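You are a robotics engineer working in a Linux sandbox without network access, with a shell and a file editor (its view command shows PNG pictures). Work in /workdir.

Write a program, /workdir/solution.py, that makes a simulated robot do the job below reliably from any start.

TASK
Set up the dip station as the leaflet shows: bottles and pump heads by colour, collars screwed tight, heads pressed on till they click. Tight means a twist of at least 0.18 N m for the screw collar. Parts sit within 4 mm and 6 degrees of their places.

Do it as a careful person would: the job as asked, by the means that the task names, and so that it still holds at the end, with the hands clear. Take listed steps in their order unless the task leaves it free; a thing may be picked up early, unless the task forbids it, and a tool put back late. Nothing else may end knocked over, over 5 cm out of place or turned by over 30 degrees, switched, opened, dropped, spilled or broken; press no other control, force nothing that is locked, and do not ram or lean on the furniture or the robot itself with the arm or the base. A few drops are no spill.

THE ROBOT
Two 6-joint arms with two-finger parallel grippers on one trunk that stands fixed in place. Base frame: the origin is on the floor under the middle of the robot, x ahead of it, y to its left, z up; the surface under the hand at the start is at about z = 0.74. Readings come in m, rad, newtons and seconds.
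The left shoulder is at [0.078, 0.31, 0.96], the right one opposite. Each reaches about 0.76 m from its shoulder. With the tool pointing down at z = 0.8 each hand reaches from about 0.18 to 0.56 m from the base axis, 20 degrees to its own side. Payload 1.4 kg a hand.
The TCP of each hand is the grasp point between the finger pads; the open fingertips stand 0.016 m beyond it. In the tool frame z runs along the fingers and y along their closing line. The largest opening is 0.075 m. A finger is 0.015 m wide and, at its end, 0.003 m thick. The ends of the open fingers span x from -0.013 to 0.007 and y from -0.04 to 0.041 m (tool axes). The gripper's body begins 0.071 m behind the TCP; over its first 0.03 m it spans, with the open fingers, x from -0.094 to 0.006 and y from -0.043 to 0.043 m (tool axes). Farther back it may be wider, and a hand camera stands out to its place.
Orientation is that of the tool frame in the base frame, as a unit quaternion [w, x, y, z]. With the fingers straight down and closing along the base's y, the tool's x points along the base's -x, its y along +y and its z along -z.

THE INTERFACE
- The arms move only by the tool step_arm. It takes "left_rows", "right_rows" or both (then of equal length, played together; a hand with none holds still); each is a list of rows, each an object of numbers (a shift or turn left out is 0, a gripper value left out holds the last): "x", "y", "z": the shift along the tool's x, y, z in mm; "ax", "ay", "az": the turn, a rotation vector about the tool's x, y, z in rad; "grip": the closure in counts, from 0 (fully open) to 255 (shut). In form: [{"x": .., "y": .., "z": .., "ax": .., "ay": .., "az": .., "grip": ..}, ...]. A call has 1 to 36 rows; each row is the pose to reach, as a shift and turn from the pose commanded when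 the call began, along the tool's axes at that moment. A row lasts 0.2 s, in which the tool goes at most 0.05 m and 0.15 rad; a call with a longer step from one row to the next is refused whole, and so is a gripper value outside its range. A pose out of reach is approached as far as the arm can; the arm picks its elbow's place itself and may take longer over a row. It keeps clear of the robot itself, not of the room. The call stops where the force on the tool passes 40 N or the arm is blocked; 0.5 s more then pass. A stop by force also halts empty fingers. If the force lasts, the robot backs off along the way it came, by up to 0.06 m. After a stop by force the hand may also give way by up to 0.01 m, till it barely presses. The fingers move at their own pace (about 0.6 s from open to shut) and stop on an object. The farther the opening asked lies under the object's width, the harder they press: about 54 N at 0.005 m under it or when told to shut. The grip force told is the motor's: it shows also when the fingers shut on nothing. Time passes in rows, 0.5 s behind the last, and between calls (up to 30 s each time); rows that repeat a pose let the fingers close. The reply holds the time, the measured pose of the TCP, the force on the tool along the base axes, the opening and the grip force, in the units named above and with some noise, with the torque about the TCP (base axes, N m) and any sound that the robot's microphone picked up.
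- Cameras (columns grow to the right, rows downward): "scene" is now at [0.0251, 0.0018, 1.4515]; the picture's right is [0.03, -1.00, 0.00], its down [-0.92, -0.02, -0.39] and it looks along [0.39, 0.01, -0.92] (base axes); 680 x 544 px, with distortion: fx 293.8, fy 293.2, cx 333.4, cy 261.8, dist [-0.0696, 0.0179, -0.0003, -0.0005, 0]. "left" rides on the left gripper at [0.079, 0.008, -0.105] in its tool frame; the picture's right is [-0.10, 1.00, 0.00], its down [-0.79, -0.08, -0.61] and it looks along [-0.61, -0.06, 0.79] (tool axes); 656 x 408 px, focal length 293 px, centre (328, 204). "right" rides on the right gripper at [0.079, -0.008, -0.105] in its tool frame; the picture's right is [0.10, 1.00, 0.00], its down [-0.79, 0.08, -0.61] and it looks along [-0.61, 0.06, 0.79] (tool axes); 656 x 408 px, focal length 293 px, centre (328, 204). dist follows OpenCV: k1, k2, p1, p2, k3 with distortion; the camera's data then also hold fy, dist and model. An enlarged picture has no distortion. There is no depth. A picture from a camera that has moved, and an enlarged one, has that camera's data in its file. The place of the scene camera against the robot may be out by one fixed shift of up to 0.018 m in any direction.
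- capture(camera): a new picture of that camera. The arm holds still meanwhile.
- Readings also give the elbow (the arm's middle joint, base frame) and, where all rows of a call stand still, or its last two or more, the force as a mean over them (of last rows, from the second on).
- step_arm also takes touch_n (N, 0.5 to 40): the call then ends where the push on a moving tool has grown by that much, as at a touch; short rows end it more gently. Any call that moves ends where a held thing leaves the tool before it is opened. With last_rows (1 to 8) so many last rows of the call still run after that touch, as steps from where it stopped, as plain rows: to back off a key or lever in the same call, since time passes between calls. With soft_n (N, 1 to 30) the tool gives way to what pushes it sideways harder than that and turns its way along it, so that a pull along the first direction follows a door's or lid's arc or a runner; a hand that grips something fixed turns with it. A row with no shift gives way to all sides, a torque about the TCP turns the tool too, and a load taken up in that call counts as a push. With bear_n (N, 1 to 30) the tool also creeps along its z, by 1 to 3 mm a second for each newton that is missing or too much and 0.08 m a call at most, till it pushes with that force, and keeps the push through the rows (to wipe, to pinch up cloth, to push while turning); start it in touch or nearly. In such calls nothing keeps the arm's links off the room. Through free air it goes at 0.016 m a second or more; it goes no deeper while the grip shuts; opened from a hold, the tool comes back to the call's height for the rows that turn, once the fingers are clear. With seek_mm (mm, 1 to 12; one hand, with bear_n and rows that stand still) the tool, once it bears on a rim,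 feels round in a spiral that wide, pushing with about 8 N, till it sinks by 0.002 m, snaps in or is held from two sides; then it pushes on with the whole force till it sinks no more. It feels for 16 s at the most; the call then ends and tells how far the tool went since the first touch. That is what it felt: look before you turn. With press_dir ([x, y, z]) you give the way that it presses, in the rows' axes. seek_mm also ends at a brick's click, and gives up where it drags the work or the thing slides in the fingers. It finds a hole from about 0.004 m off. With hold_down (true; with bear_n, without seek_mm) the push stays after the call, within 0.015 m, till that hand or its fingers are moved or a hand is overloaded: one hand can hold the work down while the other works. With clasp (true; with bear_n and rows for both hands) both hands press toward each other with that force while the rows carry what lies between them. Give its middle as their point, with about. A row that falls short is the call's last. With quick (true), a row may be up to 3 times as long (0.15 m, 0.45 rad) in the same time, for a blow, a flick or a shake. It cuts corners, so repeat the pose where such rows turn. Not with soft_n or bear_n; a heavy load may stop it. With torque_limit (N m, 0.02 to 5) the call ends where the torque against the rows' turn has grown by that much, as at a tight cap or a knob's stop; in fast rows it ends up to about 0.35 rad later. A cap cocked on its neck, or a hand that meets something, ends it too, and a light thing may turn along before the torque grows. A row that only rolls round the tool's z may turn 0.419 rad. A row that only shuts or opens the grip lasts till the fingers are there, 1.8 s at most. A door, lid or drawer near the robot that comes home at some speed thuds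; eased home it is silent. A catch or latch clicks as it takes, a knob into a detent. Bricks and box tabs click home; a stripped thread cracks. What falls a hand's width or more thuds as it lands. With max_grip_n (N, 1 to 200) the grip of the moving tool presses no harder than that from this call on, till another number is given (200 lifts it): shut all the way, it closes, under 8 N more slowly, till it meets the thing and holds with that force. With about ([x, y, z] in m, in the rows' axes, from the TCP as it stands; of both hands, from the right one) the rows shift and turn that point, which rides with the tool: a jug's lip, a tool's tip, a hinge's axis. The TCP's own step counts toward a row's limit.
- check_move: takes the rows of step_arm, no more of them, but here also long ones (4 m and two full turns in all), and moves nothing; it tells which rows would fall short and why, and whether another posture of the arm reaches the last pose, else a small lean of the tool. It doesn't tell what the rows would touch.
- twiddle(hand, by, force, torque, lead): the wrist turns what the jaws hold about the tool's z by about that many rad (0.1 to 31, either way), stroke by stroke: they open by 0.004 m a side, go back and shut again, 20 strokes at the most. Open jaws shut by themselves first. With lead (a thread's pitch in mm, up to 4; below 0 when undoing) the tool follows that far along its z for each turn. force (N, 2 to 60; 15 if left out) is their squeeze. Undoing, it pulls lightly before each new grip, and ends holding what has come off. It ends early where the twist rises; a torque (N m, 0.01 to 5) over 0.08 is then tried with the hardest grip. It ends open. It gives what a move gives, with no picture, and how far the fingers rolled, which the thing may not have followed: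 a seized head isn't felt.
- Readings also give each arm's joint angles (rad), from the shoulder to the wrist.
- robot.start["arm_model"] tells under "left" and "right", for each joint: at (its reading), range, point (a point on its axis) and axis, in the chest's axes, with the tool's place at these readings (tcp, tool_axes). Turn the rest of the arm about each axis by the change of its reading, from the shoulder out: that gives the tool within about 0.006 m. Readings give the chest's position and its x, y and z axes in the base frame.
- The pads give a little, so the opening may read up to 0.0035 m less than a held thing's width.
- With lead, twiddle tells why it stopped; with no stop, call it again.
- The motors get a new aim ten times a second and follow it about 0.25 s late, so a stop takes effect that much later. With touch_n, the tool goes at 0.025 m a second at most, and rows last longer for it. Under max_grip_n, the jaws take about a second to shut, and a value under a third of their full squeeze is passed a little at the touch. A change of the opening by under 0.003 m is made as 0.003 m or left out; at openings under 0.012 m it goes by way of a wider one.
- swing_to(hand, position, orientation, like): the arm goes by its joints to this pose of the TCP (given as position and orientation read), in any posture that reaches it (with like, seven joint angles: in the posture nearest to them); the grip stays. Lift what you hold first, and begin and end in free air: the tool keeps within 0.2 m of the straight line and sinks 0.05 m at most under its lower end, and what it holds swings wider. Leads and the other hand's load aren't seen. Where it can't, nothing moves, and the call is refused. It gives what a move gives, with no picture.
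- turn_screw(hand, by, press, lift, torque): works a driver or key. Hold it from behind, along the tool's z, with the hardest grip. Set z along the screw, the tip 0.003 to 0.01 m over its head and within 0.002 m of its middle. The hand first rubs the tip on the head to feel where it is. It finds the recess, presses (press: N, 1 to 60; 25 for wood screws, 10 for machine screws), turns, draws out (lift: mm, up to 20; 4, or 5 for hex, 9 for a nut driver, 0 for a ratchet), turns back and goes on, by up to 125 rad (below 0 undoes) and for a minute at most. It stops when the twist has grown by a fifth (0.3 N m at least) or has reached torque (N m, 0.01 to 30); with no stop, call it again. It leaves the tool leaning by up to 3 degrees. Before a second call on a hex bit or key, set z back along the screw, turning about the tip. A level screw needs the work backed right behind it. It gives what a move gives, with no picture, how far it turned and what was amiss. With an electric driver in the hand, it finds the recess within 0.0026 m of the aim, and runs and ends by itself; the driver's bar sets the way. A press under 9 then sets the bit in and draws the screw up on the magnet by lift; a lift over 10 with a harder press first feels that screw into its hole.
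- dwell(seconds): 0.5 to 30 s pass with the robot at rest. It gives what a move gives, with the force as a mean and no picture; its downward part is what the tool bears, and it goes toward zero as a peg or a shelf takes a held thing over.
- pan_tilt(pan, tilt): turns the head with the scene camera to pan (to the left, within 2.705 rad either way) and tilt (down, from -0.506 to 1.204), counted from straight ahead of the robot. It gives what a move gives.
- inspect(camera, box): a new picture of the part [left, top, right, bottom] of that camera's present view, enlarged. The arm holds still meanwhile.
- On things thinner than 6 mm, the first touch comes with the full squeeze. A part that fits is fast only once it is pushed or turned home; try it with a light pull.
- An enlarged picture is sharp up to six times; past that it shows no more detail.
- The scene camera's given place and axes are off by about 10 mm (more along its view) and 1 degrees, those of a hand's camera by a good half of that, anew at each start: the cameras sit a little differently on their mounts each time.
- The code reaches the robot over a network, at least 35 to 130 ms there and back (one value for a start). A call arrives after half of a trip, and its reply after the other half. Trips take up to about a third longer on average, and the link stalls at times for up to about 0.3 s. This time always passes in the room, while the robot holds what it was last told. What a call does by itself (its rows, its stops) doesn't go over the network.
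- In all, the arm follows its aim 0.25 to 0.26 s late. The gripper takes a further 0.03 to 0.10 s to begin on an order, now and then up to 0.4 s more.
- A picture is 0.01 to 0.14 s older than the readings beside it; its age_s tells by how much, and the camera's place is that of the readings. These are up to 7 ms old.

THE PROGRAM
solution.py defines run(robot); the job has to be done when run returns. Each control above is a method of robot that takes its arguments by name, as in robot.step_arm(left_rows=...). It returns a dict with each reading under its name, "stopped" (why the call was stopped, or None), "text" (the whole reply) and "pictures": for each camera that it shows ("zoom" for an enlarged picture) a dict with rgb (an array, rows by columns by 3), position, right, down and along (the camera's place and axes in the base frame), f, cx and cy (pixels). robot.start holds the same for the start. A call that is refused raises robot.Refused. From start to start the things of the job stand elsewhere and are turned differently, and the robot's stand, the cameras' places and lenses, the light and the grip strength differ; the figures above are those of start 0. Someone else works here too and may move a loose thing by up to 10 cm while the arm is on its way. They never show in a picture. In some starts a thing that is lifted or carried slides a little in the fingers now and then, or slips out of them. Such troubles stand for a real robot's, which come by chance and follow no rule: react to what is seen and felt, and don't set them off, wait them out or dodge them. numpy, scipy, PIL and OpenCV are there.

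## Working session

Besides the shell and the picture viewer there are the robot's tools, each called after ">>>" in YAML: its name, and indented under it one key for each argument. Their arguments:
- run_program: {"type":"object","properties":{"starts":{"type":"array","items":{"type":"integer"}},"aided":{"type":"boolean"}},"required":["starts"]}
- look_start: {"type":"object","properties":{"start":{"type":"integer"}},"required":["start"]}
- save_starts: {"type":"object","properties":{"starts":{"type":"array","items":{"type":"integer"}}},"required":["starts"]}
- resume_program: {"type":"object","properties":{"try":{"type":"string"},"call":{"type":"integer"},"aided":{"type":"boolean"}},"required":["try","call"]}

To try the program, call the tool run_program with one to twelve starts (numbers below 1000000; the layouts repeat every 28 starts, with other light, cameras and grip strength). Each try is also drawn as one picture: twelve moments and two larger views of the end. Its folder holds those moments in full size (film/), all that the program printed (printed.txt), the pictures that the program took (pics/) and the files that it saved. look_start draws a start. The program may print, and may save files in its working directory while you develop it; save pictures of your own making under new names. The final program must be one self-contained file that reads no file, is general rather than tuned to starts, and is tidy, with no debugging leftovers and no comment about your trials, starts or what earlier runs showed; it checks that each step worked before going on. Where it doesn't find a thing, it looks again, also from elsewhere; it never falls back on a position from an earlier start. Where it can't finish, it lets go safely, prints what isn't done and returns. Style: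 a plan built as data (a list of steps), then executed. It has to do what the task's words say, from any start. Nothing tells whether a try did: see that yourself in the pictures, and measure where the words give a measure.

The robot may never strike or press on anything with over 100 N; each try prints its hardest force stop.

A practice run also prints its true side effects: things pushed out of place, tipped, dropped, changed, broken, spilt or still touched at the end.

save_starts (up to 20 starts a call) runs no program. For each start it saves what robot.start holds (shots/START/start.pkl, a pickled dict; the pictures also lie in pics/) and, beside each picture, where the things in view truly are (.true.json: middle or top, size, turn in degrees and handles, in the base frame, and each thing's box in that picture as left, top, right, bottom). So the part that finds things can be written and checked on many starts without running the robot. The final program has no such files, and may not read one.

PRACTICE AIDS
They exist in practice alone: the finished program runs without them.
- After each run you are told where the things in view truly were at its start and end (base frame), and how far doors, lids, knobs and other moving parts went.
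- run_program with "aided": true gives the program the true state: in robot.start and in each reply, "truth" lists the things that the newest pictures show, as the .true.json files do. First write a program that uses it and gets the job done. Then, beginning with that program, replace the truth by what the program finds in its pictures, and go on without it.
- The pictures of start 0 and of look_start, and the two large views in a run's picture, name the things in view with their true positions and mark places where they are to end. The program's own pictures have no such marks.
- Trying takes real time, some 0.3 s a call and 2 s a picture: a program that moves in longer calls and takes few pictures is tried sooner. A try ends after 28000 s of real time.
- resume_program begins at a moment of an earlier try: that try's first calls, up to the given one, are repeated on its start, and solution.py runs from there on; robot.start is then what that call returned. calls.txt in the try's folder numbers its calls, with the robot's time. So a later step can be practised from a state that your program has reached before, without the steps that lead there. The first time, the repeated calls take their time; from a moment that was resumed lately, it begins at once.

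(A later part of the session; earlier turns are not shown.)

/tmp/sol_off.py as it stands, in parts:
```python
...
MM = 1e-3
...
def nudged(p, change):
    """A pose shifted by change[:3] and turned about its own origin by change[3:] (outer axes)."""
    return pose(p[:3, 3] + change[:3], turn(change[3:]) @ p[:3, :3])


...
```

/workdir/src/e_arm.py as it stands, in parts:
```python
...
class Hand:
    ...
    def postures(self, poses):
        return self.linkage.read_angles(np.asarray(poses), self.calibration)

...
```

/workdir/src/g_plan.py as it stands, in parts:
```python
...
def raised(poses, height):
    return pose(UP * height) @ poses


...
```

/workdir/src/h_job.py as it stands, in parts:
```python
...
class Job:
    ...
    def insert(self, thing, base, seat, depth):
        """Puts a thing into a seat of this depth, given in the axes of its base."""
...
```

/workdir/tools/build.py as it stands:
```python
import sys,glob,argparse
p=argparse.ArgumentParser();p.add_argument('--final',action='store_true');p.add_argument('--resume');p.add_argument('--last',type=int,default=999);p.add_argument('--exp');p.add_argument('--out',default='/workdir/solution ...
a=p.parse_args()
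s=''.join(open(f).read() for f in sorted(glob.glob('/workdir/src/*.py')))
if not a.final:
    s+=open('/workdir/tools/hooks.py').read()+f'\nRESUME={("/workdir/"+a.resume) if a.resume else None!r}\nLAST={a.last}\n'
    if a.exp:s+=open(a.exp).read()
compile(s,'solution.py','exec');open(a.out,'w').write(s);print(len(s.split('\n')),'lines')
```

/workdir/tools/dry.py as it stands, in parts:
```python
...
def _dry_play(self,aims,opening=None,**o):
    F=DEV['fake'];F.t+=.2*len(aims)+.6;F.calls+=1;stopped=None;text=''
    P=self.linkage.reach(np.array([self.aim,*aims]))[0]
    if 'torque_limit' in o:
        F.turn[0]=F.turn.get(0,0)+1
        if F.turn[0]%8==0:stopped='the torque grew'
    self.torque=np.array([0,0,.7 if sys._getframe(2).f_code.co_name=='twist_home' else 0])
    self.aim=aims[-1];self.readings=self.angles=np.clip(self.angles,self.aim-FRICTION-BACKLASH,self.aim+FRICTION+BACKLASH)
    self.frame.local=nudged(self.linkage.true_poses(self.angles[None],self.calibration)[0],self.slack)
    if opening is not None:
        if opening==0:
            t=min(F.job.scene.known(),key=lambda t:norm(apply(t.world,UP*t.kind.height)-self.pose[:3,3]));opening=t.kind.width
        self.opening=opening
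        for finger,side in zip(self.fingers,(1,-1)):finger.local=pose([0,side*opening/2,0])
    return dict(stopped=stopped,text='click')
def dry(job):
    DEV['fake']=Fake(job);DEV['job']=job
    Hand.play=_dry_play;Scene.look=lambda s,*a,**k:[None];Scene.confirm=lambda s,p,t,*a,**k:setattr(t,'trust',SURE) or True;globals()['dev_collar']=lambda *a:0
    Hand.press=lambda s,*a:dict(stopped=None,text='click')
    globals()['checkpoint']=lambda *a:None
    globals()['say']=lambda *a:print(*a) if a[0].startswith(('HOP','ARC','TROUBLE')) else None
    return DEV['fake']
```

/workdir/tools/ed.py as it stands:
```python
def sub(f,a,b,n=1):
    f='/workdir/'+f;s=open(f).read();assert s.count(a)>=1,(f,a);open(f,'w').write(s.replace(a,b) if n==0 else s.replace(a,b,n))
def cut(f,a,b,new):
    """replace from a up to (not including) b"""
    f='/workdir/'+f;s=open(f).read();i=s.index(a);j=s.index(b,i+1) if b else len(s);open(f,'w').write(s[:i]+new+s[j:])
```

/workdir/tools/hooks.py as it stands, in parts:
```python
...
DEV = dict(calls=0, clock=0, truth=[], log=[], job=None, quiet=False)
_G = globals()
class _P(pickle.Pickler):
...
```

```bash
        pads = gaps(model, carried_by(grasps, PAD_SKIN * [1, 0, 1] + PAD_SKIN * [0, kind.width / 2 + 6 * MM, 0]).reshape(-1, 3))
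        body = gaps(model, carried_by(grasps, BODY[:, :3]).reshape(-1, 3)).reshape(len(grasps), -1) - BODY[:, 3]
        return grasps, np.clip(np.minimum(pads.reshape(len(grasps), -1).min(1) / (4.5 * MM), body.min(1) / (4 * MM)), 0, 1)

    def ease(self, hand, thing, place, grasps, ease):
        """How easy each of these grasps is for the thing at a place, at most as given; 0 where it can't be had."""
        poses = place.pose @ grasps
        ease = ease * (np.abs(poses[:, 2, 1]) < 0.3) * (poses[:, 2, 2] < -0.1)
        if tilt_of(place.pose) < 30 * DEG:
            ease = ease * (poses[:, 2, 0] < 0.1)
        for stage, extra in ((poses, 10), (raised(poses, place.lift), 0), (backed_off(poses), 14), (backed_off(poses, 20 * MM), 14)):
            live = ease > 0
            if live.any():
                room, fingers, body = self.clearance(hand, stage[live], thing.kind.width + extra * MM, thing, parked=True)
                ease[live] = np.min([ease[live], (room - 0.04) / 0.3, (body - 2 * MM) / (12 * MM), fingers / (1.2 * MM)], 0)
        angles = hand.postures(poses)
        return np.maximum(ease, 0) * (1 - 0.15 * np.abs(angles[:, 4]) - 0.05 * np.abs(angles[:, 5]) - 0.05 * np.abs(angles[:, 3] - 0.5))

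    def hop(self, thing, goal, relays):
        """The first grasp and place on the easiest way to a goal, by way of relay places where one grasp won't do."""
        kind, hands = thing.kind, self.scene.hands
        places, eases, (grasps, free) = [], [], self.grasps(thing)
        for more in ([Place(thing.world, self.way_out(thing)), goal], *relays):
            places += more
            eases += [np.array([self.ease(hand, thing, place, grasps, free) for hand in hands]) for place in more]
            table = np.array(eases).reshape(len(places), len(hands), len(LEANS), 360 // kind.period, -1)
            best = table.max(3).reshape(len(places), -1)
            cost = 1 + 0.6 / np.maximum([np.minimum(row, best).max(1) for row in best], 1e-9)
            to_goal = np.where(np.arange(len(places)) == 1, 0, np.inf)
            for _ in range(3):
                to_goal = np.minimum(to_goal, (cost + to_goal).min(1))
            first = 1 + np.argmin((cost[0] + to_goal)[1:])
            total = cost[0, first] + to_goal[first]
            if total < (3.4 if len(places) == 2 else 6.5):
                break
        if total > 1e3:
            raise Trouble(f'no grasp takes the {thing.name} to its place')
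        side, lean, heading = np.unravel_index(np.minimum(best[0], best[first]).argmax(), table[0, :, :, 0].shape)
        here, there = (kind.headings[table[k, side, lean, :, heading].argmax() * table.shape[4] + heading] for k in (0, first))
        place = Place(places[first].pose @ upright((0, 0, 0), (there - here) * DEG), places[first].lift)
        return Hop(hands[side], grasp_of(kind, here * DEG, LEANS[lean]), place), first == 1

    def nearest(self, hand, places):
        """The handiest of these places for the thing that a hand holds, as it holds it."""
        thing, choices = hand.held, []
        turns = np.array([upright((0, 0, 0), yaw * DEG) for yaw in range(0, 360, thing.kind.period)])
        for place in places:
            ease = self.ease(hand, thing, place, turns @ inverse(thing.local), 1.)
            place = Place(place.pose @ turns[ease.argmax()], place.lift)
            if ease.max() > 0:
                choices.append((norm(difference(place.pose, thing.world) * [1, 1, 1, .1, .1, .1]) - 0.3 * ease.max(), place))
        if not choices:
            raise Trouble(f'there is no place to put the {thing.name} down')
        return min(choices, key=lambda choice: choice[0])[1]

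''')
cut('src/g_plan.py','    def way_out(self, thing):','    def route(','''    def way_out(self, thing):
        """How far a thing has to be lifted to be clear of what it sits in."""
        lifts, points = np.arange(5, 130, 5) * MM, thing.points
        gap = gaps(self.scene.known(thing), (points + UP * lifts[:, None, None]).reshape(-1, 3)).reshape(len(lifts), -1).min(1)
        return lifts[gap < 1.5 * MM].max(initial=15 * MM) + 15 * MM

''')
sub('src/g_plan.py','FINGER_SKIN = skin(finger_solids(1, True)[:2], 8 * MM)\n','''FINGER_SKIN = skin(finger_solids(1, True)[:2], 8 * MM)
PAD_SKIN = np.array([(x * MM, side, z * MM) for side in (-1, 1) for z in range(15, -50, -4)
                     for x in np.linspace(6, -7 + 0.8 * (z - 15), 4 + (15 - z) // 8)])
''')
E
python /tmp/e2.py
cat > src/h_job.py <<'E'


# ---------------------------------------------------------------- the job

VIEWS = ((0.30, 0.14, 0.29, -12, 20), (0.42, 0.20, 0.25, -35, 38), (0.33, 0.33, 0.28, 8, 18), (0.34, 0.25, 0.24, -45, 0))
MORE_VIEWS = ((0.28, 0.22, 0.22, 0, -5), (0.42, 0.40, 0.25, -35, 10), (0.42, 0.10, 0.24, 30, 25), (0.36, 0.06, 0.25, -10, 10),
              (0.30, 0.42, 0.24, 10, 0), (0.48, 0.30, 0.27, 0, 35))
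TRIES = 7

Step = namedtuple('Step', 'text action arguments')


class Job:
    def __init__(self, robot):
        self.scene = Scene(robot)
        self.planner = Planner(self.scene)
        self.hands, self.order = self.scene.hands, None

    # ------------------------------------------------------------ moving and looking

    def other(self, hand):
        return self.hands[hand is self.hands[0]]

    def travel(self, hand, goal, opening=None):
        reply = hand.follow(self.planner.route(hand, goal, 0.018 if hand.held else 0.03), opening)
        if reply['stopped']:
            raise Trouble(f"the {hand.side} hand was stopped on its way: {reply['stopped']}")

    def park(self, hand, point=None):
        """Takes a hand aside, from where it looks at a point if one is given."""
        goal = view_pose(hand, PARK) if point is None else watch_pose(hand, point)
        if norm(difference(hand.pose, goal) * [1, 1, 1, *[0 if point is None else .3] * 3]) > 0.03:
            self.travel(hand, goal, FULL_OPENING)
            self.scene.look(hand)

    def look_from(self, hand, view):
        try:
            self.park(self.other(hand))
            self.travel(hand, view_pose(hand, view), FULL_OPENING)
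        except Trouble as trouble:
            print(trouble)
        self.scene.take_stock(hand)

    def survey(self):
        """Looks over the table till every part has shown in two pictures and the pockets' labels are clear."""
        scene = self.scene
        for views in (VIEWS, MORE_VIEWS):
            for hand in self.hands:
                for view in views:
                    self.look_from(hand, view)
                    if views is MORE_VIEWS and scene.labels() and all(thing.trust == SURE for thing in scene.things):
                        break
            if scene.labels() and all(thing.trust == SURE for thing in scene.things):
                break
        if not scene.labels() or not all(thing.trust for thing in scene.things):
            raise Trouble('not found: ' + (', '.join(thing.name for thing in scene.things if not thing.trust) or 'the labels'))
        self.order, scene.disturbed = scene.labels(), True
        scene.station.solids = station_solids(self.order)

    def search(self, thing):
        """Looks again, from the nearest views on, till nothing is lost and this thing's place is sure."""
        views = [(hand, view) for hand in self.hands for view in VIEWS + MORE_VIEWS]
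        while views:
            wanted = [thing] * (thing.trust < SURE) + [other for other in self.scene.things if not other.trust]
            if not wanted:
                break
            distances = [norm(apply(view_pose(*view), UP * 0.27)[:2] - wanted[0].position[:2]) for view in views]
            self.look_from(*views.pop(np.argmin(distances)))
        if not thing.trust:
            raise Trouble(f"the {thing.name} can't be found")

    def watch(self, hand, thing, *beside):
        """Looks at a thing with the hand at work and, enlarged, with the other one."""
        pictures = self.scene.look(hand, thing) + self.scene.look(self.other(hand), thing, thing.points.mean(0))
        return self.scene.confirm(pictures, thing, thing.in_grip(5, 5) if thing.parent else thing.doubt(4, 4, 3, 4), *beside)

    # ------------------------------------------------------------ taking and putting down

    def grip(self, hand, thing, grasp):
        scene, width = self.scene, thing.kind.width
        self.travel(hand, backed_off(thing.world @ grasp), FULL_OPENING)
        pictures, planned = scene.look(hand, focus=thing), thing.world
        if not scene.confirm(pictures, thing, thing.on_table(6, 6)):
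            scene.find_again(pictures[0], thing)
        if thing.trust < SURE or norm(thing.position - planned[:3, 3]) > 15 * MM:
            raise Trouble(f"the {thing.name} isn't where it was")
        hand.move(backed_off(thing.world @ grasp, 24 * MM), 0.01, opening=width + 14 * MM)
        hand.settle(backed_off(thing.world @ grasp, 24 * MM), 1.5 * MM, 2)
        for force in (8, 10):
            if not hand.move(thing.world @ grasp, 0.005, touch_n=force)['stopped']:
                break
        if norm(hand.pose[:3, 3] - (thing.world @ grasp)[:3, 3]) > 9 * MM:
            thing.trust = SEEN
            raise Trouble(f'the fingers met something at the {thing.name}')
        scene.confirm(scene.look(hand, focus=thing), thing, thing.on_table(2, 2))
        hand.settle(thing.world @ grasp, 1.2 * MM, 3)
        hand.still(2, 0.)
        say('  gripped', hand.opening / MM, difference(hand.pose, thing.world @ grasp) / U, hand.force)
        if abs(hand.opening - width) > 5 * MM:
            thing.trust = SEEN
            raise Trouble(f'the fingers missed the {thing.name}')
        scene.pick_up(hand, thing)

    def take(self, hand, thing, grasp):
        self.grip(hand, thing, grasp)
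        pinch, gripped = UP * thing.kind.height, thing.local
        hand.move(raised(hand.pose, self.planner.way_out(thing)), 0.008)
        self.scene.look(self.other(hand), focus=thing)
        self.scene.confirm(self.scene.look(hand, focus=thing), thing, thing.in_grip(4, 5))
        if norm(apply(thing.local, pinch) - apply(gripped, pinch)) > min(4 * MM + thing.kind.height / 4, 12 * MM):
            raise Trouble(f'the {thing.name} slid in the fingers')

    def line_up(self, hand, goal, *beside):
        """Brings the held thing to a pose, which goal() gives by what is known, till the cameras agree."""
        thing, sightings = hand.held, 0
        for _ in range(4):
            seen = self.watch(hand, thing, *beside)
            miss, sightings = difference(thing.world, goal()), sightings + seen
            say('  line up', miss / U)
            if seen and norm(miss * [1, 1, .25, .04, .04, .06]) < 1.3 * MM:
                return
            hand.settle(goal() @ inverse(thing.local), 0.8 * MM, 6)
        if not sightings:
            raise Trouble(f"the {thing.name} doesn't show in the fingers as it was taken")

    def lower(self, hand, rest, *forces, step=0.003):
        """Moves the held thing down onto a pose till it is pushed back; if that is short of it, again with the next force."""
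        for force in forces:
            hand.move(raised(rest, -3 * MM) @ inverse(hand.held.local), step, touch_n=force)
            say('  lowered', difference(hand.held.world, rest) / U, hand.force)
            if hand.held.position[2] < rest[2, 3] + 1.5 * MM:
                break

    def let_go(self, hand, rest, doubt):
        """Opens and backs off. The thing is taken to come to rest as high and as level as the given pose."""
        thing, hand.held = hand.held, None
        spin = yaw_of(thing.world[:3, :3] @ rest[:3, :3].T)
        thing.local = pose(np.r_[thing.position[:2], rest[2, 3]], turn(UP * spin) @ rest[:3, :3])
        thing.parent, thing.trust = None, SEEN
        self.scene.place(thing, thing.local, thing.doubt(*doubt))
        hand.still(2, thing.kind.width + 7 * MM)
        hand.move(backed_off(hand.pose), 0.01)
        hand.still(1, FULL_OPENING)

    def put_down(self, hand, place):
        thing = hand.held
        self.watch(hand, thing)
        hand.settle(raised(place.pose, place.lift) @ inverse(thing.local), 2 * MM, 2)
        self.lower(hand, place.pose, 3, 5)
        self.let_go(hand, place.pose, (1.5, 0.2, 0.1, 1.5))
        if not self.watch(hand, thing):
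            thing.trust = LOST

    def relays(self, thing):
        """Places where a thing may be put down to be taken anew, in groups from the handiest on."""
        scene, known, groups = self.scene, self.scene.known(thing), []
        if thing in scene.pumps:
            holes = [raised(bottle.world, (NECK_TOP - FLANGE) * MM) for bottle in scene.bottles.values()] + scene.slots()
            groups.append([Place(hole, (FLANGE + 8) * MM) for hole in holes
                           if all(norm(hole[:3, 3] - pump.position) > 0.02 for pump in scene.pumps if pump in known)])
        lying = [side for side in thing.kind.sides if abs(side[2]) < 1 and tilt_of(thing.world) > 30 * DEG]
        for sides, x, pitch in (([-UP], 0.44, 0.06), ([-UP], 0.36, 0.06), (lying, 0.4, 0.12)):
            spots = [upright((x, y, TABLE), yaw * DEG) @ thing.resting(side) for y in np.arange(-0.24, 0.25, pitch)
                     for side in sides for yaw in range(0, 360 if sides is lying else thing.kind.period, 45)]
            if sides is lying or thing not in scene.pumps:
                groups.append([Place(spot, 20 * MM) for spot in spots if gaps(known, apply(spot, thing.skin)).min() > 20 * MM])
        return groups

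    def fetch(self, thing, goal):
        """Gets a thing into a hand over its goal, regrasping on the way as needed. Returns the hand and the final pose."""
        for _ in range(6):
            self.search(thing)
            hop, last = self.planner.hop(thing, goal, self.relays(thing))
            hand, thing.haunts = hop.hand, [p for p in (thing.world, hop.place.pose) if apply(p, thing.skin)[:, 2].min() > TABLE + 3 * MM]
            say('HOP', thing.name, hand.side, 'lean %.0f' % (tilt_of(hop.grasp @ np.diag([1, -1, -1, 1])) / DEG), last, hop.place.pose[:3, 3] / MM, 'tilt %.0f>%.0f' % (tilt_of(thing.world) / DEG, tilt_of(hop.place.pose) / DEG))
            self.park(self.other(hand), raised(hop.place.pose, hop.place.lift)[:3, 3])
            self.take(hand, thing, hop.grasp)
            self.travel(hand, raised(hop.place.pose, hop.place.lift) @ inverse(thing.local))
            self.scene.belief.loosen(thing, thing.in_grip(1, 1))
            if last:
                return hand, hop.place.pose
            self.put_down(hand, hop.place)
        raise Trouble(f"the {thing.name} can't be brought to its place")

    def put_away(self, hand):
        """Gets rid of what a hand holds: lets go of it where it is fast, else puts it down on the nearest free place."""
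        thing = hand.held
        if thing.seated:
            return self.let_go(hand, thing.world, (2, 2, 2, 3))
        self.watch(hand, thing)
        hand.move(raised(hand.pose, self.planner.way_out(thing) - 15 * MM), 0.008)
        places = sum(self.relays(thing), [])
        rest = max((thing.resting(side) for side in [-UP, *thing.kind.sides]), key=lambda rest: rest[2, :3] @ thing.world[2, :3])
        below = upright(np.r_[thing.points.mean(0)[:2], TABLE], yaw_of(thing.world[:3, :3] @ rest[:3, :3].T)) @ rest
        if gaps(self.scene.known(thing), apply(below, thing.skin)).min() > 8 * MM and (thing not in self.scene.pumps or not places):
            places.append(Place(below, 15 * MM))
        place = self.planner.nearest(hand, places)
        self.travel(hand, raised(place.pose, place.lift) @ inverse(thing.local))
        self.put_down(hand, place)

    def recover(self):
        """Empties both hands and takes them clear of the work."""
        for hand in sorted(self.hands, key=lambda hand: hand.pose[2, 3]):
            for _ in range(3):
                try:
                    hand.still(2)
                    if hand.held:
                        self.put_away(hand)
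                    elif hand.opening < FULL_OPENING - 5 * MM:
                        hand.still(2, hand.opening + 10 * MM)
                        hand.move(backed_off(hand.pose, 30 * MM), 0.01)
                        hand.still(1, FULL_OPENING)
                    break
                except Trouble as trouble:
                    print(trouble)
                    say('TROUBLE in recovery', trouble)

    # ------------------------------------------------------------ the steps

    def insert(self, thing, base, seat, depth):
        """Puts a thing into a seat of this depth, given in the axes of its base."""
        self.search(thing)
        if not thing.sits(base.world @ seat):
            hand, goal = self.fetch(thing, Place(base.world @ seat, depth + 18 * MM))
            seat = inverse(base.world) @ goal
            for _ in range(5):
                self.line_up(hand, lambda: raised(base.world @ seat, depth + 7 * MM), base)
                self.lower(hand, base.world @ seat, 5, 7)
                self.watch(hand, thing, base)
                if thing.sits(base.world @ seat):
                    break
                say('  not in', difference(thing.world, base.world @ seat) / U)
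                hand.move(raised(hand.pose, (base.world @ seat)[2, 3] + depth + 7 * MM - thing.position[2]), 0.005)
            else:
                raise Trouble(f"the {thing.name} doesn't go in")
            self.let_go(hand, base.world @ seat, (1.5, 1.5, 1.5, 1.5))
            seen = self.watch(hand, thing, base)
            say('SEATED', thing.name, difference(thing.world, base.world @ seat) / U)
            if not seen or not thing.sits(base.world @ seat):
                raise Trouble(f"the {thing.name} doesn't show in its seat")
        thing.seated = True

    def put_pan(self):
        self.insert(self.scene.pan, self.scene.station, pose(np.array([RECESS_X, 0, PLATE_TOP]) * MM), (RECESS_TOP - PLATE_TOP) * MM)

    def put_bottle(self, pocket):
        self.insert(self.scene.bottles[self.order[pocket]], self.scene.station,
                    pose(np.array([0, POCKET_Y[pocket], PLATE_TOP]) * MM), (POCKET_TOP - PLATE_TOP) * MM)

    def put_pump(self, pocket):
        pumps, bottle = self.scene.pumps, self.scene.bottles[self.order[pocket]]
        for k, pump in enumerate(pumps):
            if pump.trust and pump.sits(raised(bottle.world, (NECK_TOP - FLANGE) * MM)):
                pumps[k], pumps[pocket] = pumps[pocket], pump
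        self.insert(pumps[pocket], bottle, pose(UP * (NECK_TOP - FLANGE) * MM), FLANGE * MM)

    def parts(self, pocket):
        scene, colour = self.scene, self.order[pocket]
        return scene.bottles[colour], scene.pumps[pocket], scene.collars[pocket], scene.heads[colour]

    def hang_collar(self, pocket):
        """Threads a collar over its pump and leaves it on the bottle's neck."""
        bottle, pump, collar, _ = self.parts(pocket)
        over = lambda height, axes: pose(apply(pump.world, UP * height * MM), axes)
        hung = lambda: norm(collar.position - apply(bottle.world, UP * THREAD_START * MM)) < 7 * MM
        self.search(collar)
        if not hung():
            rise = pump.position[2] - bottle.position[2] + (STEM_TOP + 14 - THREAD_START) * MM
            hand, goal = self.fetch(collar, Place(raised(bottle.world, THREAD_START * MM), rise))
            for _ in range(4):
                self.line_up(hand, lambda: over(STEM_TOP + 5, goal[:3, :3]), pump, bottle)
                for height in (STEM_TOP - 9, BARREL_TOP - 9, THREAD_START - NECK_TOP + FLANGE):
                    self.lower(hand, over(height, goal[:3, :3]), 3, 4)
                if hung():
                    break
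                hand.move(over(STEM_TOP + 5, goal[:3, :3]) @ inverse(collar.local), 0.005)
            else:
                raise Trouble("a collar doesn't go over its pump")
            self.let_go(hand, goal, (2, 3, 1, 0))
            if not self.watch(hand, collar, pump, bottle) or not hung():
                raise Trouble("a collar doesn't show on its bottle")
        collar.seated = True
        say('HUNG', difference(collar.world, bottle.world) / U)

    def twist_home(self, hand, centre):
        """Turns what is gripped in small steps till it resists well, and takes the twist off again.
        Returns how far it went before it was firm, or None if it didn't get firm."""
        start, firm = hand.pose, []
        turned = lambda: -yaw_of(hand.pose @ inverse(start))
        for _ in range(20):
            stopped = hand.follow([swung(start, centre, -turned() - 0.04)], rest=2)['stopped']
            firm += [turned()] * bool(hand.torque[2] > FIRM_TWIST)
            if stopped or hand.torque[2] > TWIST or len(firm) > 5:
                break
        went = firm[0] if hand.torque[2] > FIRM_TWIST else None
        say('    twist', np.array(firm) / DEG, np.round(hand.torque, 2).tolist(), hand.force)
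        for _ in range(5):
            hand.follow([swung(start, centre, 0.007 - turned())], rest=2)
            if hand.torque[2] < 0.1:
                break
        return went

    def put_collar(self, pocket):
        """Runs a collar down in long strokes, then tightens it from a centred grip till a new grip finds it still tight."""
        scene, (bottle, pump, collar, _) = self.scene, self.parts(pocket)
        if not collar.seated:
            self.hang_collar(pocket)
        hand, lean, first, last = self.planner.arc(collar)
        last, width = max(last, first - 100 * DEG), collar.kind.width
        say('ARC', hand.side, lean / DEG, first / DEG, last / DEG)
        self.park(self.other(hand), collar.position)
        grasp = lambda heading: pose(collar.position) @ grasp_of(collar.kind, heading, lean)
        self.travel(hand, backed_off(grasp(first)), width + 14 * MM)
        self.watch(hand, collar, pump, bottle)
        hand.move(grasp(first), 0.006, touch_n=8)
        heading, down, twists = first, False, []
        for count in range(26):
            hand.follow([grasp(h) for h in np.linspace(heading, first, int(abs(first - heading) / 0.12) + 2)[1:]])
            if down or count == 0:
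                scene.confirm(scene.look(hand, collar), collar, collar.doubt(1, 2, 1, 0), pump, bottle)
            hand.settle(grasp(first), 0.9 * MM if down else 1.8 * MM, 4)
            hand.still(2, 0.)
            if abs(hand.opening - width) > 5 * MM:
                raise Trouble('the fingers missed a collar')
            start = hand.pose
            if down:
                twists.append(self.twist_home(hand, collar.position))
                down = twists[-1] is not None
                say('    before release', dev_collar(self, hand, collar))
            else:
                twists = []
                down = bool(hand.follow([swung(start, collar.position, -angle, -angle * LEAD)
                                         for angle in np.arange(0.08, first - last, 0.08)], torque_limit=0.3)['stopped'])
            stroke = -yaw_of(hand.pose @ inverse(start))
            heading, height = first - stroke, max(collar.position[2] - stroke * LEAD, bottle.position[2] + THREAD_END * MM)
            say('  stroke %.0f' % (stroke / DEG), np.round(hand.torque, 2).tolist(), hand.force, difference(collar.world, bottle.world)[:3] / MM)
            scene.place(collar, pose(np.r_[apply(bottle.world, UP * THREAD_END * MM)[:2], height]), collar.doubt(.5, .7, .5, 0))
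            hand.still(2, width + 10 * MM)
            if down: say('    after release', dev_collar(self, hand, collar))
            if down and len(twists) > 1 and twists[-1] < 5 * DEG:
                break
        else:
            raise Trouble("a collar doesn't get tight")
        hand.move(backed_off(hand.pose), 0.01, opening=width + 14 * MM)
        scene.belief.loosen(collar, collar.doubt(1, 2, 1, 0))
        seen = self.watch(hand, collar, pump, bottle)
        say('TIGHT', difference(collar.world, bottle.world) / U, dev_collar(self, hand, collar))
        if seen and not collar.sits(raised(bottle.world, THREAD_END * MM)):
            raise Trouble("a collar is stiff but isn't down on its bottle")

    def snap_on(self, hand):
        """Presses the held thing down ever harder till it clicks, and eases off again. Returns whether it clicked."""
        eased, resting = hand.aim, hand.force[2]
        for _ in range(9):
            reply = hand.press(4, 2)
            clicked = 'snap' in reply['text'] or 'click' in reply['text']
            say('  press', hand.force)
            if clicked or reply['stopped'] or max(hand.force[2] - resting, norm(hand.force) - 2) > 31:
                break
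        if not reply['stopped']:
            hand.play([*np.linspace(hand.aim, eased + 0.06 * (hand.aim - eased), 5)[1:]])
        self.scene.belief.loosen(hand.frame, 3 * hand.SLACK)
        return clicked

    def put_head(self, pocket):
        """Presses a head onto its pump's stem and turns its spout over the pan."""
        scene, (bottle, pump, _, head) = self.scene, self.parts(pocket)
        over = lambda height: pose(apply(pump.world, UP * (STEM_TOP + height) * MM), scene.station.world[:3, :3])
        if head.seated:
            self.search(head)
            hand, grasp, _ = self.planner.hop(head, Place(over(-SOCKET), 0), [])[0]
            self.park(self.other(hand), head.position)
            self.grip(hand, head, grasp)
            head.seated = True
        else:
            hand, _ = self.fetch(head, Place(over(-SOCKET), (SOCKET + 15) * MM))
        for _ in range(5):
            if head.seated:
                break
            self.line_up(hand, lambda: over(5), pump, bottle)
            for force in (3, 4, 6):
                self.lower(hand, over(-SOCKET), force, step=0.002)
                self.watch(hand, head, pump, bottle)
                miss = difference(head.world, over(0))
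                say('ON', miss / U)
                if miss[2] < -0.8 * MM or norm(miss[:2]) > 2 * MM:
                    break
            if miss[2] < -0.8 * MM and norm(miss[:2]) < 2.5 * MM:
                head.seated = self.snap_on(hand)
                self.watch(hand, head, pump, bottle)
                head.seated |= head.position[2] < over(1.5 - SOCKET)[2, 3]
            if not head.seated:
                hand.move(raised(hand.pose, over(5)[2, 3] - head.position[2]), 0.003)
        if not head.seated:
            raise Trouble(f"the {head.name} doesn't click on")
        askew = difference(head.world, over(0))[5]
        if abs(askew) > 2 * DEG:
            hand.move(swung(hand.pose, head.position, -askew), 0.005)
        self.let_go(hand, over(-SOCKET), (2, 2, 1.5, 3))
        seen = self.watch(hand, head, pump, bottle)
        say('HEAD', difference(head.world, over(0)) / U)
        if not seen or not head.sits(over(-SOCKET)):
            head.seated = not seen or head.position[2] < over(3 - SOCKET)[2, 3]
            raise Trouble(f"the {head.name} doesn't show straight on its pump")

    def finish(self):
        for hand in self.hands:
            self.park(hand)

    def plan(self):
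        """The stages in the leaflet's order. The steps of one stage may be done in any order."""
        each = lambda text, action, pockets: [Step(text.format(('left', 'middle', 'right')[k]), action, (k,)) for k in pockets]
        return [[Step(f'check the {hand.side} camera', self.scene.calibrate_camera, (hand,)) for hand in self.hands],
                [Step('find the parts', self.survey, ())],
                [Step('put the drip pan into its recess', self.put_pan, ())],
                each('put the {} bottle into its pocket', self.put_bottle, (1, 0, 2)),
                each('put a pump into the {} bottle', self.put_pump, (0, 1, 2)),
                each('screw a collar onto the {} bottle', self.put_collar, (0, 1, 2)),
                each('press the head onto the {} pump', self.put_head, (1, 0, 2)),
                [Step('take the hands clear', self.finish, ())]]

    def attempt(self, step):
        try:
            step.action(*step.arguments)
            return True
        except (Trouble, ValueError) as trouble:
            print(f'{step.text}: {trouble}')
            self.recover()
            return False

    def execute(self, plan):
        """Works through the stages; a step that fails comes up again after the others of its stage. Returns those not done."""
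        left = [step for stage in plan for step in stage]
        for stage in plan:
            for step in stage * TRIES:
                if step in left and self.attempt(step):
                    left.remove(step)
            if any(step in left for step in stage):
                self.attempt(plan[-1][-1])
                break
        return left


def run(robot):
    job = Job(robot)
    for step in job.execute(job.plan()):
        print('not done:', step.text)
E
cat > /tmp/e3.py <<'E'
import sys; sys.path.insert(0,'tools')
from ed import *
sub('src/f_scene.py','hand.held, thing.seated = thing, False','hand.held, thing.seated = thing, False')
cut('tools/hooks.py','def run(robot):',None,'''_attempt = Job.attempt
class _Stop(BaseException): pass
def _attempt2(self, step):
    texts = [s.text for stage in self.plan() for s in stage]; k = texts.index(step.text)
    if step.text in DEV['done']: return True
    say('STEP', k, step.text); checkpoint(self, list(DEV['done']))
    if k >= LAST and k < len(texts) - 1: raise _Stop
    def action(*a):
        try: step.action(*a)
        except Trouble as e: say('TROUBLE', e); raise
        except ValueError: say(traceback.format_exc()); raise
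    ok = _attempt(self, Step(step.text, action, step.arguments))
    if ok: DEV['done'].append(step.text)
    return ok
Job.attempt = _attempt2
def run(robot):
    DEV['robot'] = robot; DEV['reply'] = robot.start; DEV['truth'] = robot.start.get('truth', []); DEV['done'] = []
    if RESUME:
        job, DEV['done'] = _U(open(RESUME, 'rb')).load(); DEV['calls'] = int(RESUME[-8:-4])
        for h in job.hands: h.read(robot.start)
        for t in job.scene.things: t.kind = KINDS[t.name.split()[-1]]
    else: job = Job(robot)
    DEV['job'] = job
    try:
        if 'prepare' in _G: prepare(job)
        if 'experiment' in _G and RESUME: experiment(job)
        else:
            try:
                left = job.execute(job.plan()); checkpoint(job, DEV['done'])
                say('LEFT', [s.text for s in left]); print('left:', len(left))
            except _Stop: pass
            if 'experiment' in _G: experiment(job)
    except Exception as e: say(traceback.format_exc()); print('EXC', repr(e)); checkpoint(job, DEV['done'])
    say('END')
    pickle.dump(DEV['log'], open('log.pkl', 'wb'))
''')
sub('tools/hooks.py',"    if r.get('stopped') or extra:","    if 'slipped' not in DEV: DEV['slipped'] = 0\n    if r.get('stopped') or extra:")
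sub('tools/hooks.py',"    if 'slipped' not in DEV: DEV['slipped'] = 0\n","")
sub('tools/offline.py',"DEV['job']=job;return job","""DEV['job']=job;DEV['done']=step if isinstance(step,list) else []
    for t in job.scene.things:
        t.kind=KINDS[t.name.split()[-1]]
        if not hasattr(t,'trust'):t.trust=SURE;t.haunts=[]
    job.scene.disturbed=True
    return job""")
sub('tools/dry.py',"Scene.confirm=lambda s,*a,**k:True","Scene.confirm=lambda s,p,t,*a,**k:setattr(t,'trust',SURE) or True;globals()['dev_collar']=lambda *a:0")
sub('tools/dry.py',"self.torque=np.array([0,0,.5 if stopped or self.torque[2]>.4 and opening is None else 0])","self.torque=np.array([0,0,.7 if sys._getframe(2).f_code.co_name=='twist_home' else 0])")
sub('tools/dry.py',"opening=t.kind.width","opening=t.kind.width")
E
python /tmp/e3.py
cat > /tmp/t.py <<'E'
exec(open('/workdir/tools/dry.py').read())
for r in ('026_start1','026_start4','026_start6'):
    job=load(f'/workdir/runs/{r}/ck_0032.pkl');F=dry(job);t=time.time()
    DEV['done']=[s.text for st in job.plan()[:2] for s in st]
    print(job.execute(job.plan()),F.t,F.calls,time.time()-t)
for th in (job.scene.pan,job.scene.bottles['red'],job.scene.pumps[0],job.scene.collars[0],job.scene.heads['red']):
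    g,f=job.planner.grasps(th);f=f.reshape(len(LEANS),-1)
    print(th.name,[(int(round(l/DEG)),round(float(x),1)) for l,x in zip(LEANS,f.max(1)) if x<.95])
print(f[[17,20,23,25]])
E
python /tmp/t.py 2>&1 | cut -c1-330
```

```text
Traceback (most recent call last):
  File "/tmp/t.py", line 3, in <module>
    job=load(f'/workdir/runs/{r}/ck_0032.pkl');F=dry(job);t=time.time()
  File "<string>", line 6, in load
TypeError: Kind.__new__() missing 2 required positional arguments: 'point' and 'sides'
```

```bash
cd /workdir; sed -i 's/^_G = globals()/_G = globals(); Kind.__new__.__defaults__ = (None,) * len(Kind._fields)/' tools/hooks.py; python /tmp/t.py 2>&1 | grep -v "^STEP" | cut -c1-330 | sed -n '1,22p;/^\[/,$p' | grep -v "^HOP.*True\|^ARC"
```

```text
TROUBLE the pan doesn't go in
put the drip pan into its recess: the pan doesn't go in
TROUBLE the pan doesn't go in
put the drip pan into its recess: the pan doesn't go in
TROUBLE the pan doesn't go in
put the drip pan into its recess: the pan doesn't go in
TROUBLE the pan doesn't go in
put the drip pan into its recess: the pan doesn't go in
TROUBLE the pan doesn't go in
put the drip pan into its recess: the pan doesn't go in
TROUBLE the pan doesn't go in
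put the drip pan into its recess: the pan doesn't go in
TROUBLE the pan doesn't go in
put the drip pan into its recess: the pan doesn't go in
[Step(text='put the drip pan into its recess', action=<bound method Job.put_pan of <__main__.Job object at 0x7f3ec6e55010>>, arguments=()), Step(text='put the middle bottle into its pocket', action=<bound method Job.put_bottle of <__main__.Job object at 0x7f3ec6e55010>>, arguments=(1,)), Step(text='put the left bottle into its p
[Step(text='put the drip pan into its recess', action=<bound method Job.put_pan of <__main__.Job object at 0x7f3ec6e55010>>, arguments=()), Step(text='put the middle bottle into its pocket', action=<bound method Job.put_bottle of <__main__.Job object at 0x7f3ec6e55010>>, arguments=(1,)), Step(text='put the left bottle into its p
TROUBLE the pan doesn't go in
put the drip pan into its recess: the pan doesn't go in
TROUBLE the pan doesn't go in
put the drip pan into its recess: the pan doesn't go in
TROUBLE the pan doesn't go in
put the drip pan into its recess: the pan doesn't go in
TROUBLE the pan doesn't go in
put the drip pan into its recess: the pan doesn't go in
TROUBLE the pan doesn't go in
put the drip pan into its recess: the pan doesn't go in
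TROUBLE the pan doesn't go in
put the drip pan into its recess: the pan doesn't go in
TROUBLE the pan doesn't go in
put the drip pan into its recess: the pan doesn't go in
[Step(text='put the drip pan into its recess', action=<bound method Job.put_pan of <__main__.Job object at 0x7f3eae507d90>>, arguments=()), Step(text='put the middle bottle into its pocket', action=<bound method Job.put_bottle of <__main__.Job object at 0x7f3eae507d90>>, arguments=(1,)), Step(text='put the left bottle into its p
TROUBLE the pan doesn't go in
put the drip pan into its recess: the pan doesn't go in
TROUBLE the pan doesn't go in
put the drip pan into its recess: the pan doesn't go in
TROUBLE the pan doesn't go in
put the drip pan into its recess: the pan doesn't go in
TROUBLE the pan doesn't go in
put the drip pan into its recess: the pan doesn't go in
TROUBLE the pan doesn't go in
put the drip pan into its recess: the pan doesn't go in
TROUBLE the pan doesn't go in
put the drip pan into its recess: the pan doesn't go in
TROUBLE the pan doesn't go in
put the drip pan into its recess: the pan doesn't go in
[Step(text='put the drip pan into its recess', action=<bound method Job.put_pan of <__main__.Job object at 0x7f3eadf907d0>>, arguments=()), Step(text='put the middle bottle into its pocket', action=<bound method Job.put_bottle of <__main__.Job object at 0x7f3eadf907d0>>, arguments=(1,)), Step(text='put the left bottle into its p
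pan [(-110, 0.0), (-100, 0.0), (-90, 0.0), (-80, 0.0), (-70, 0.0), (-60, 0.0), (-50, 0.0), (-40, 0.0), (70, 0.2), (80, 0.0), (90, 0.0), (100, 0.0), (110, 0.0), (120, 0.0), (130, 0.0), (140, 0.0), (150, 0.0)]
red bottle [(-170, 0.0), (-160, 0.0), (-150, 0.0), (-140, 0.4), (-130, 0.6), (150, 0.3), (160, 0.0), (170, 0.0), (180, 0.0)]
pump [(-170, 0.0), (-160, 0.0), (-150, 0.0), (-140, 0.0), (-130, 0.0), (-120, 0.0), (-110, 0.0), (-100, 0.1), (-90, 0.3), (-80, 0.5), (-70, 0.8), (30, 0.9), (40, 0.7), (50, 0.7), (60, 0.6), (70, 0.7), (80, 0.8), (100, 0.7), (110, 0.4), (120, 0.2), (130, 0.1), (140, 0.1), (150, 0.1), (160, 0.0), (170, 0.0), (180, 0.0)]
collar []
red head []
[[1.  1.  1.  1.  0.  0.  0.  0.  0.  0.3 1.  1.  1.  1.  1.  0.3 0.  0.  0.  0.  0.  1.  1.  1. ]
 [1.  1.  1.  0.4 0.  0.  0.  0.  0.1 1.  1.  1.  1.  1.  1.  1.  0.1 0.  0.  0.  0.  0.4 1.  1. ]
 [1.  1.  0.1 0.  0.  0.  0.  0.  0.1 1.  1.  1.  1.  1.  1.  1.  0.1 0.  0.  0.  0.  0.  0.1 1. ]
 [1.  1.  0.  0.  0.  0.  0.  0.  0.2 1.  1.  1.  1.  1.  1.  1.  0.2 0.  0.  0.  0.  0.  0.  1. ]]
```

```bash
cd /workdir; python - <<'E'
import sys; sys.path.insert(0,'tools')
from ed import *
sub('src/g_plan.py','min(1) / (4.5 * MM)','min(1) / (2.6 * MM)')
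sub('tools/dry.py',"    if opening is not None:\n","    if 'touch_n' in o and self.held:self.frame.local=raised(self.pose,3*MM);self.aim=self.readings=self.angles=self.postures([nudged(self.pose,-self.slack)])[0]\n    if opening is not None:\n")
E
sed -i 's/print(job.execute(job.plan()),/print(len(job.execute(job.plan())),/; /^for th in/,$d' /tmp/t.py; python /tmp/t.py 2>&1 | grep -v "^STEP" | cut -c1-130 | grep -v "^HOP.*True\|^ARC" | head -40
```

```text
HOP collar right lean 50 False [440. 120. 740.] tilt 0>0
0 716.0000000000003 332 14.67778468132019
0 693.4000000000002 320 11.668668746948242
0 704.4000000000008 337 18.279454708099365
```

```bash
cd /workdir; python tools/build.py; cat > tools/sum.sh <<'E'
#!/bin/bash
for d in "$@"; do echo "== $d $(tail -1 $d/log.txt)"; grep -A0 "TROUBLE\|Error\|LEFT\|not in\|thud\|left the tool\|40 N\|blocked\|crack" $d/log.txt | cut -c1-${W:-170} | head -${N:-25}; done
E
chmod +x tools/sum.sh
```

```text
1934 lines
```

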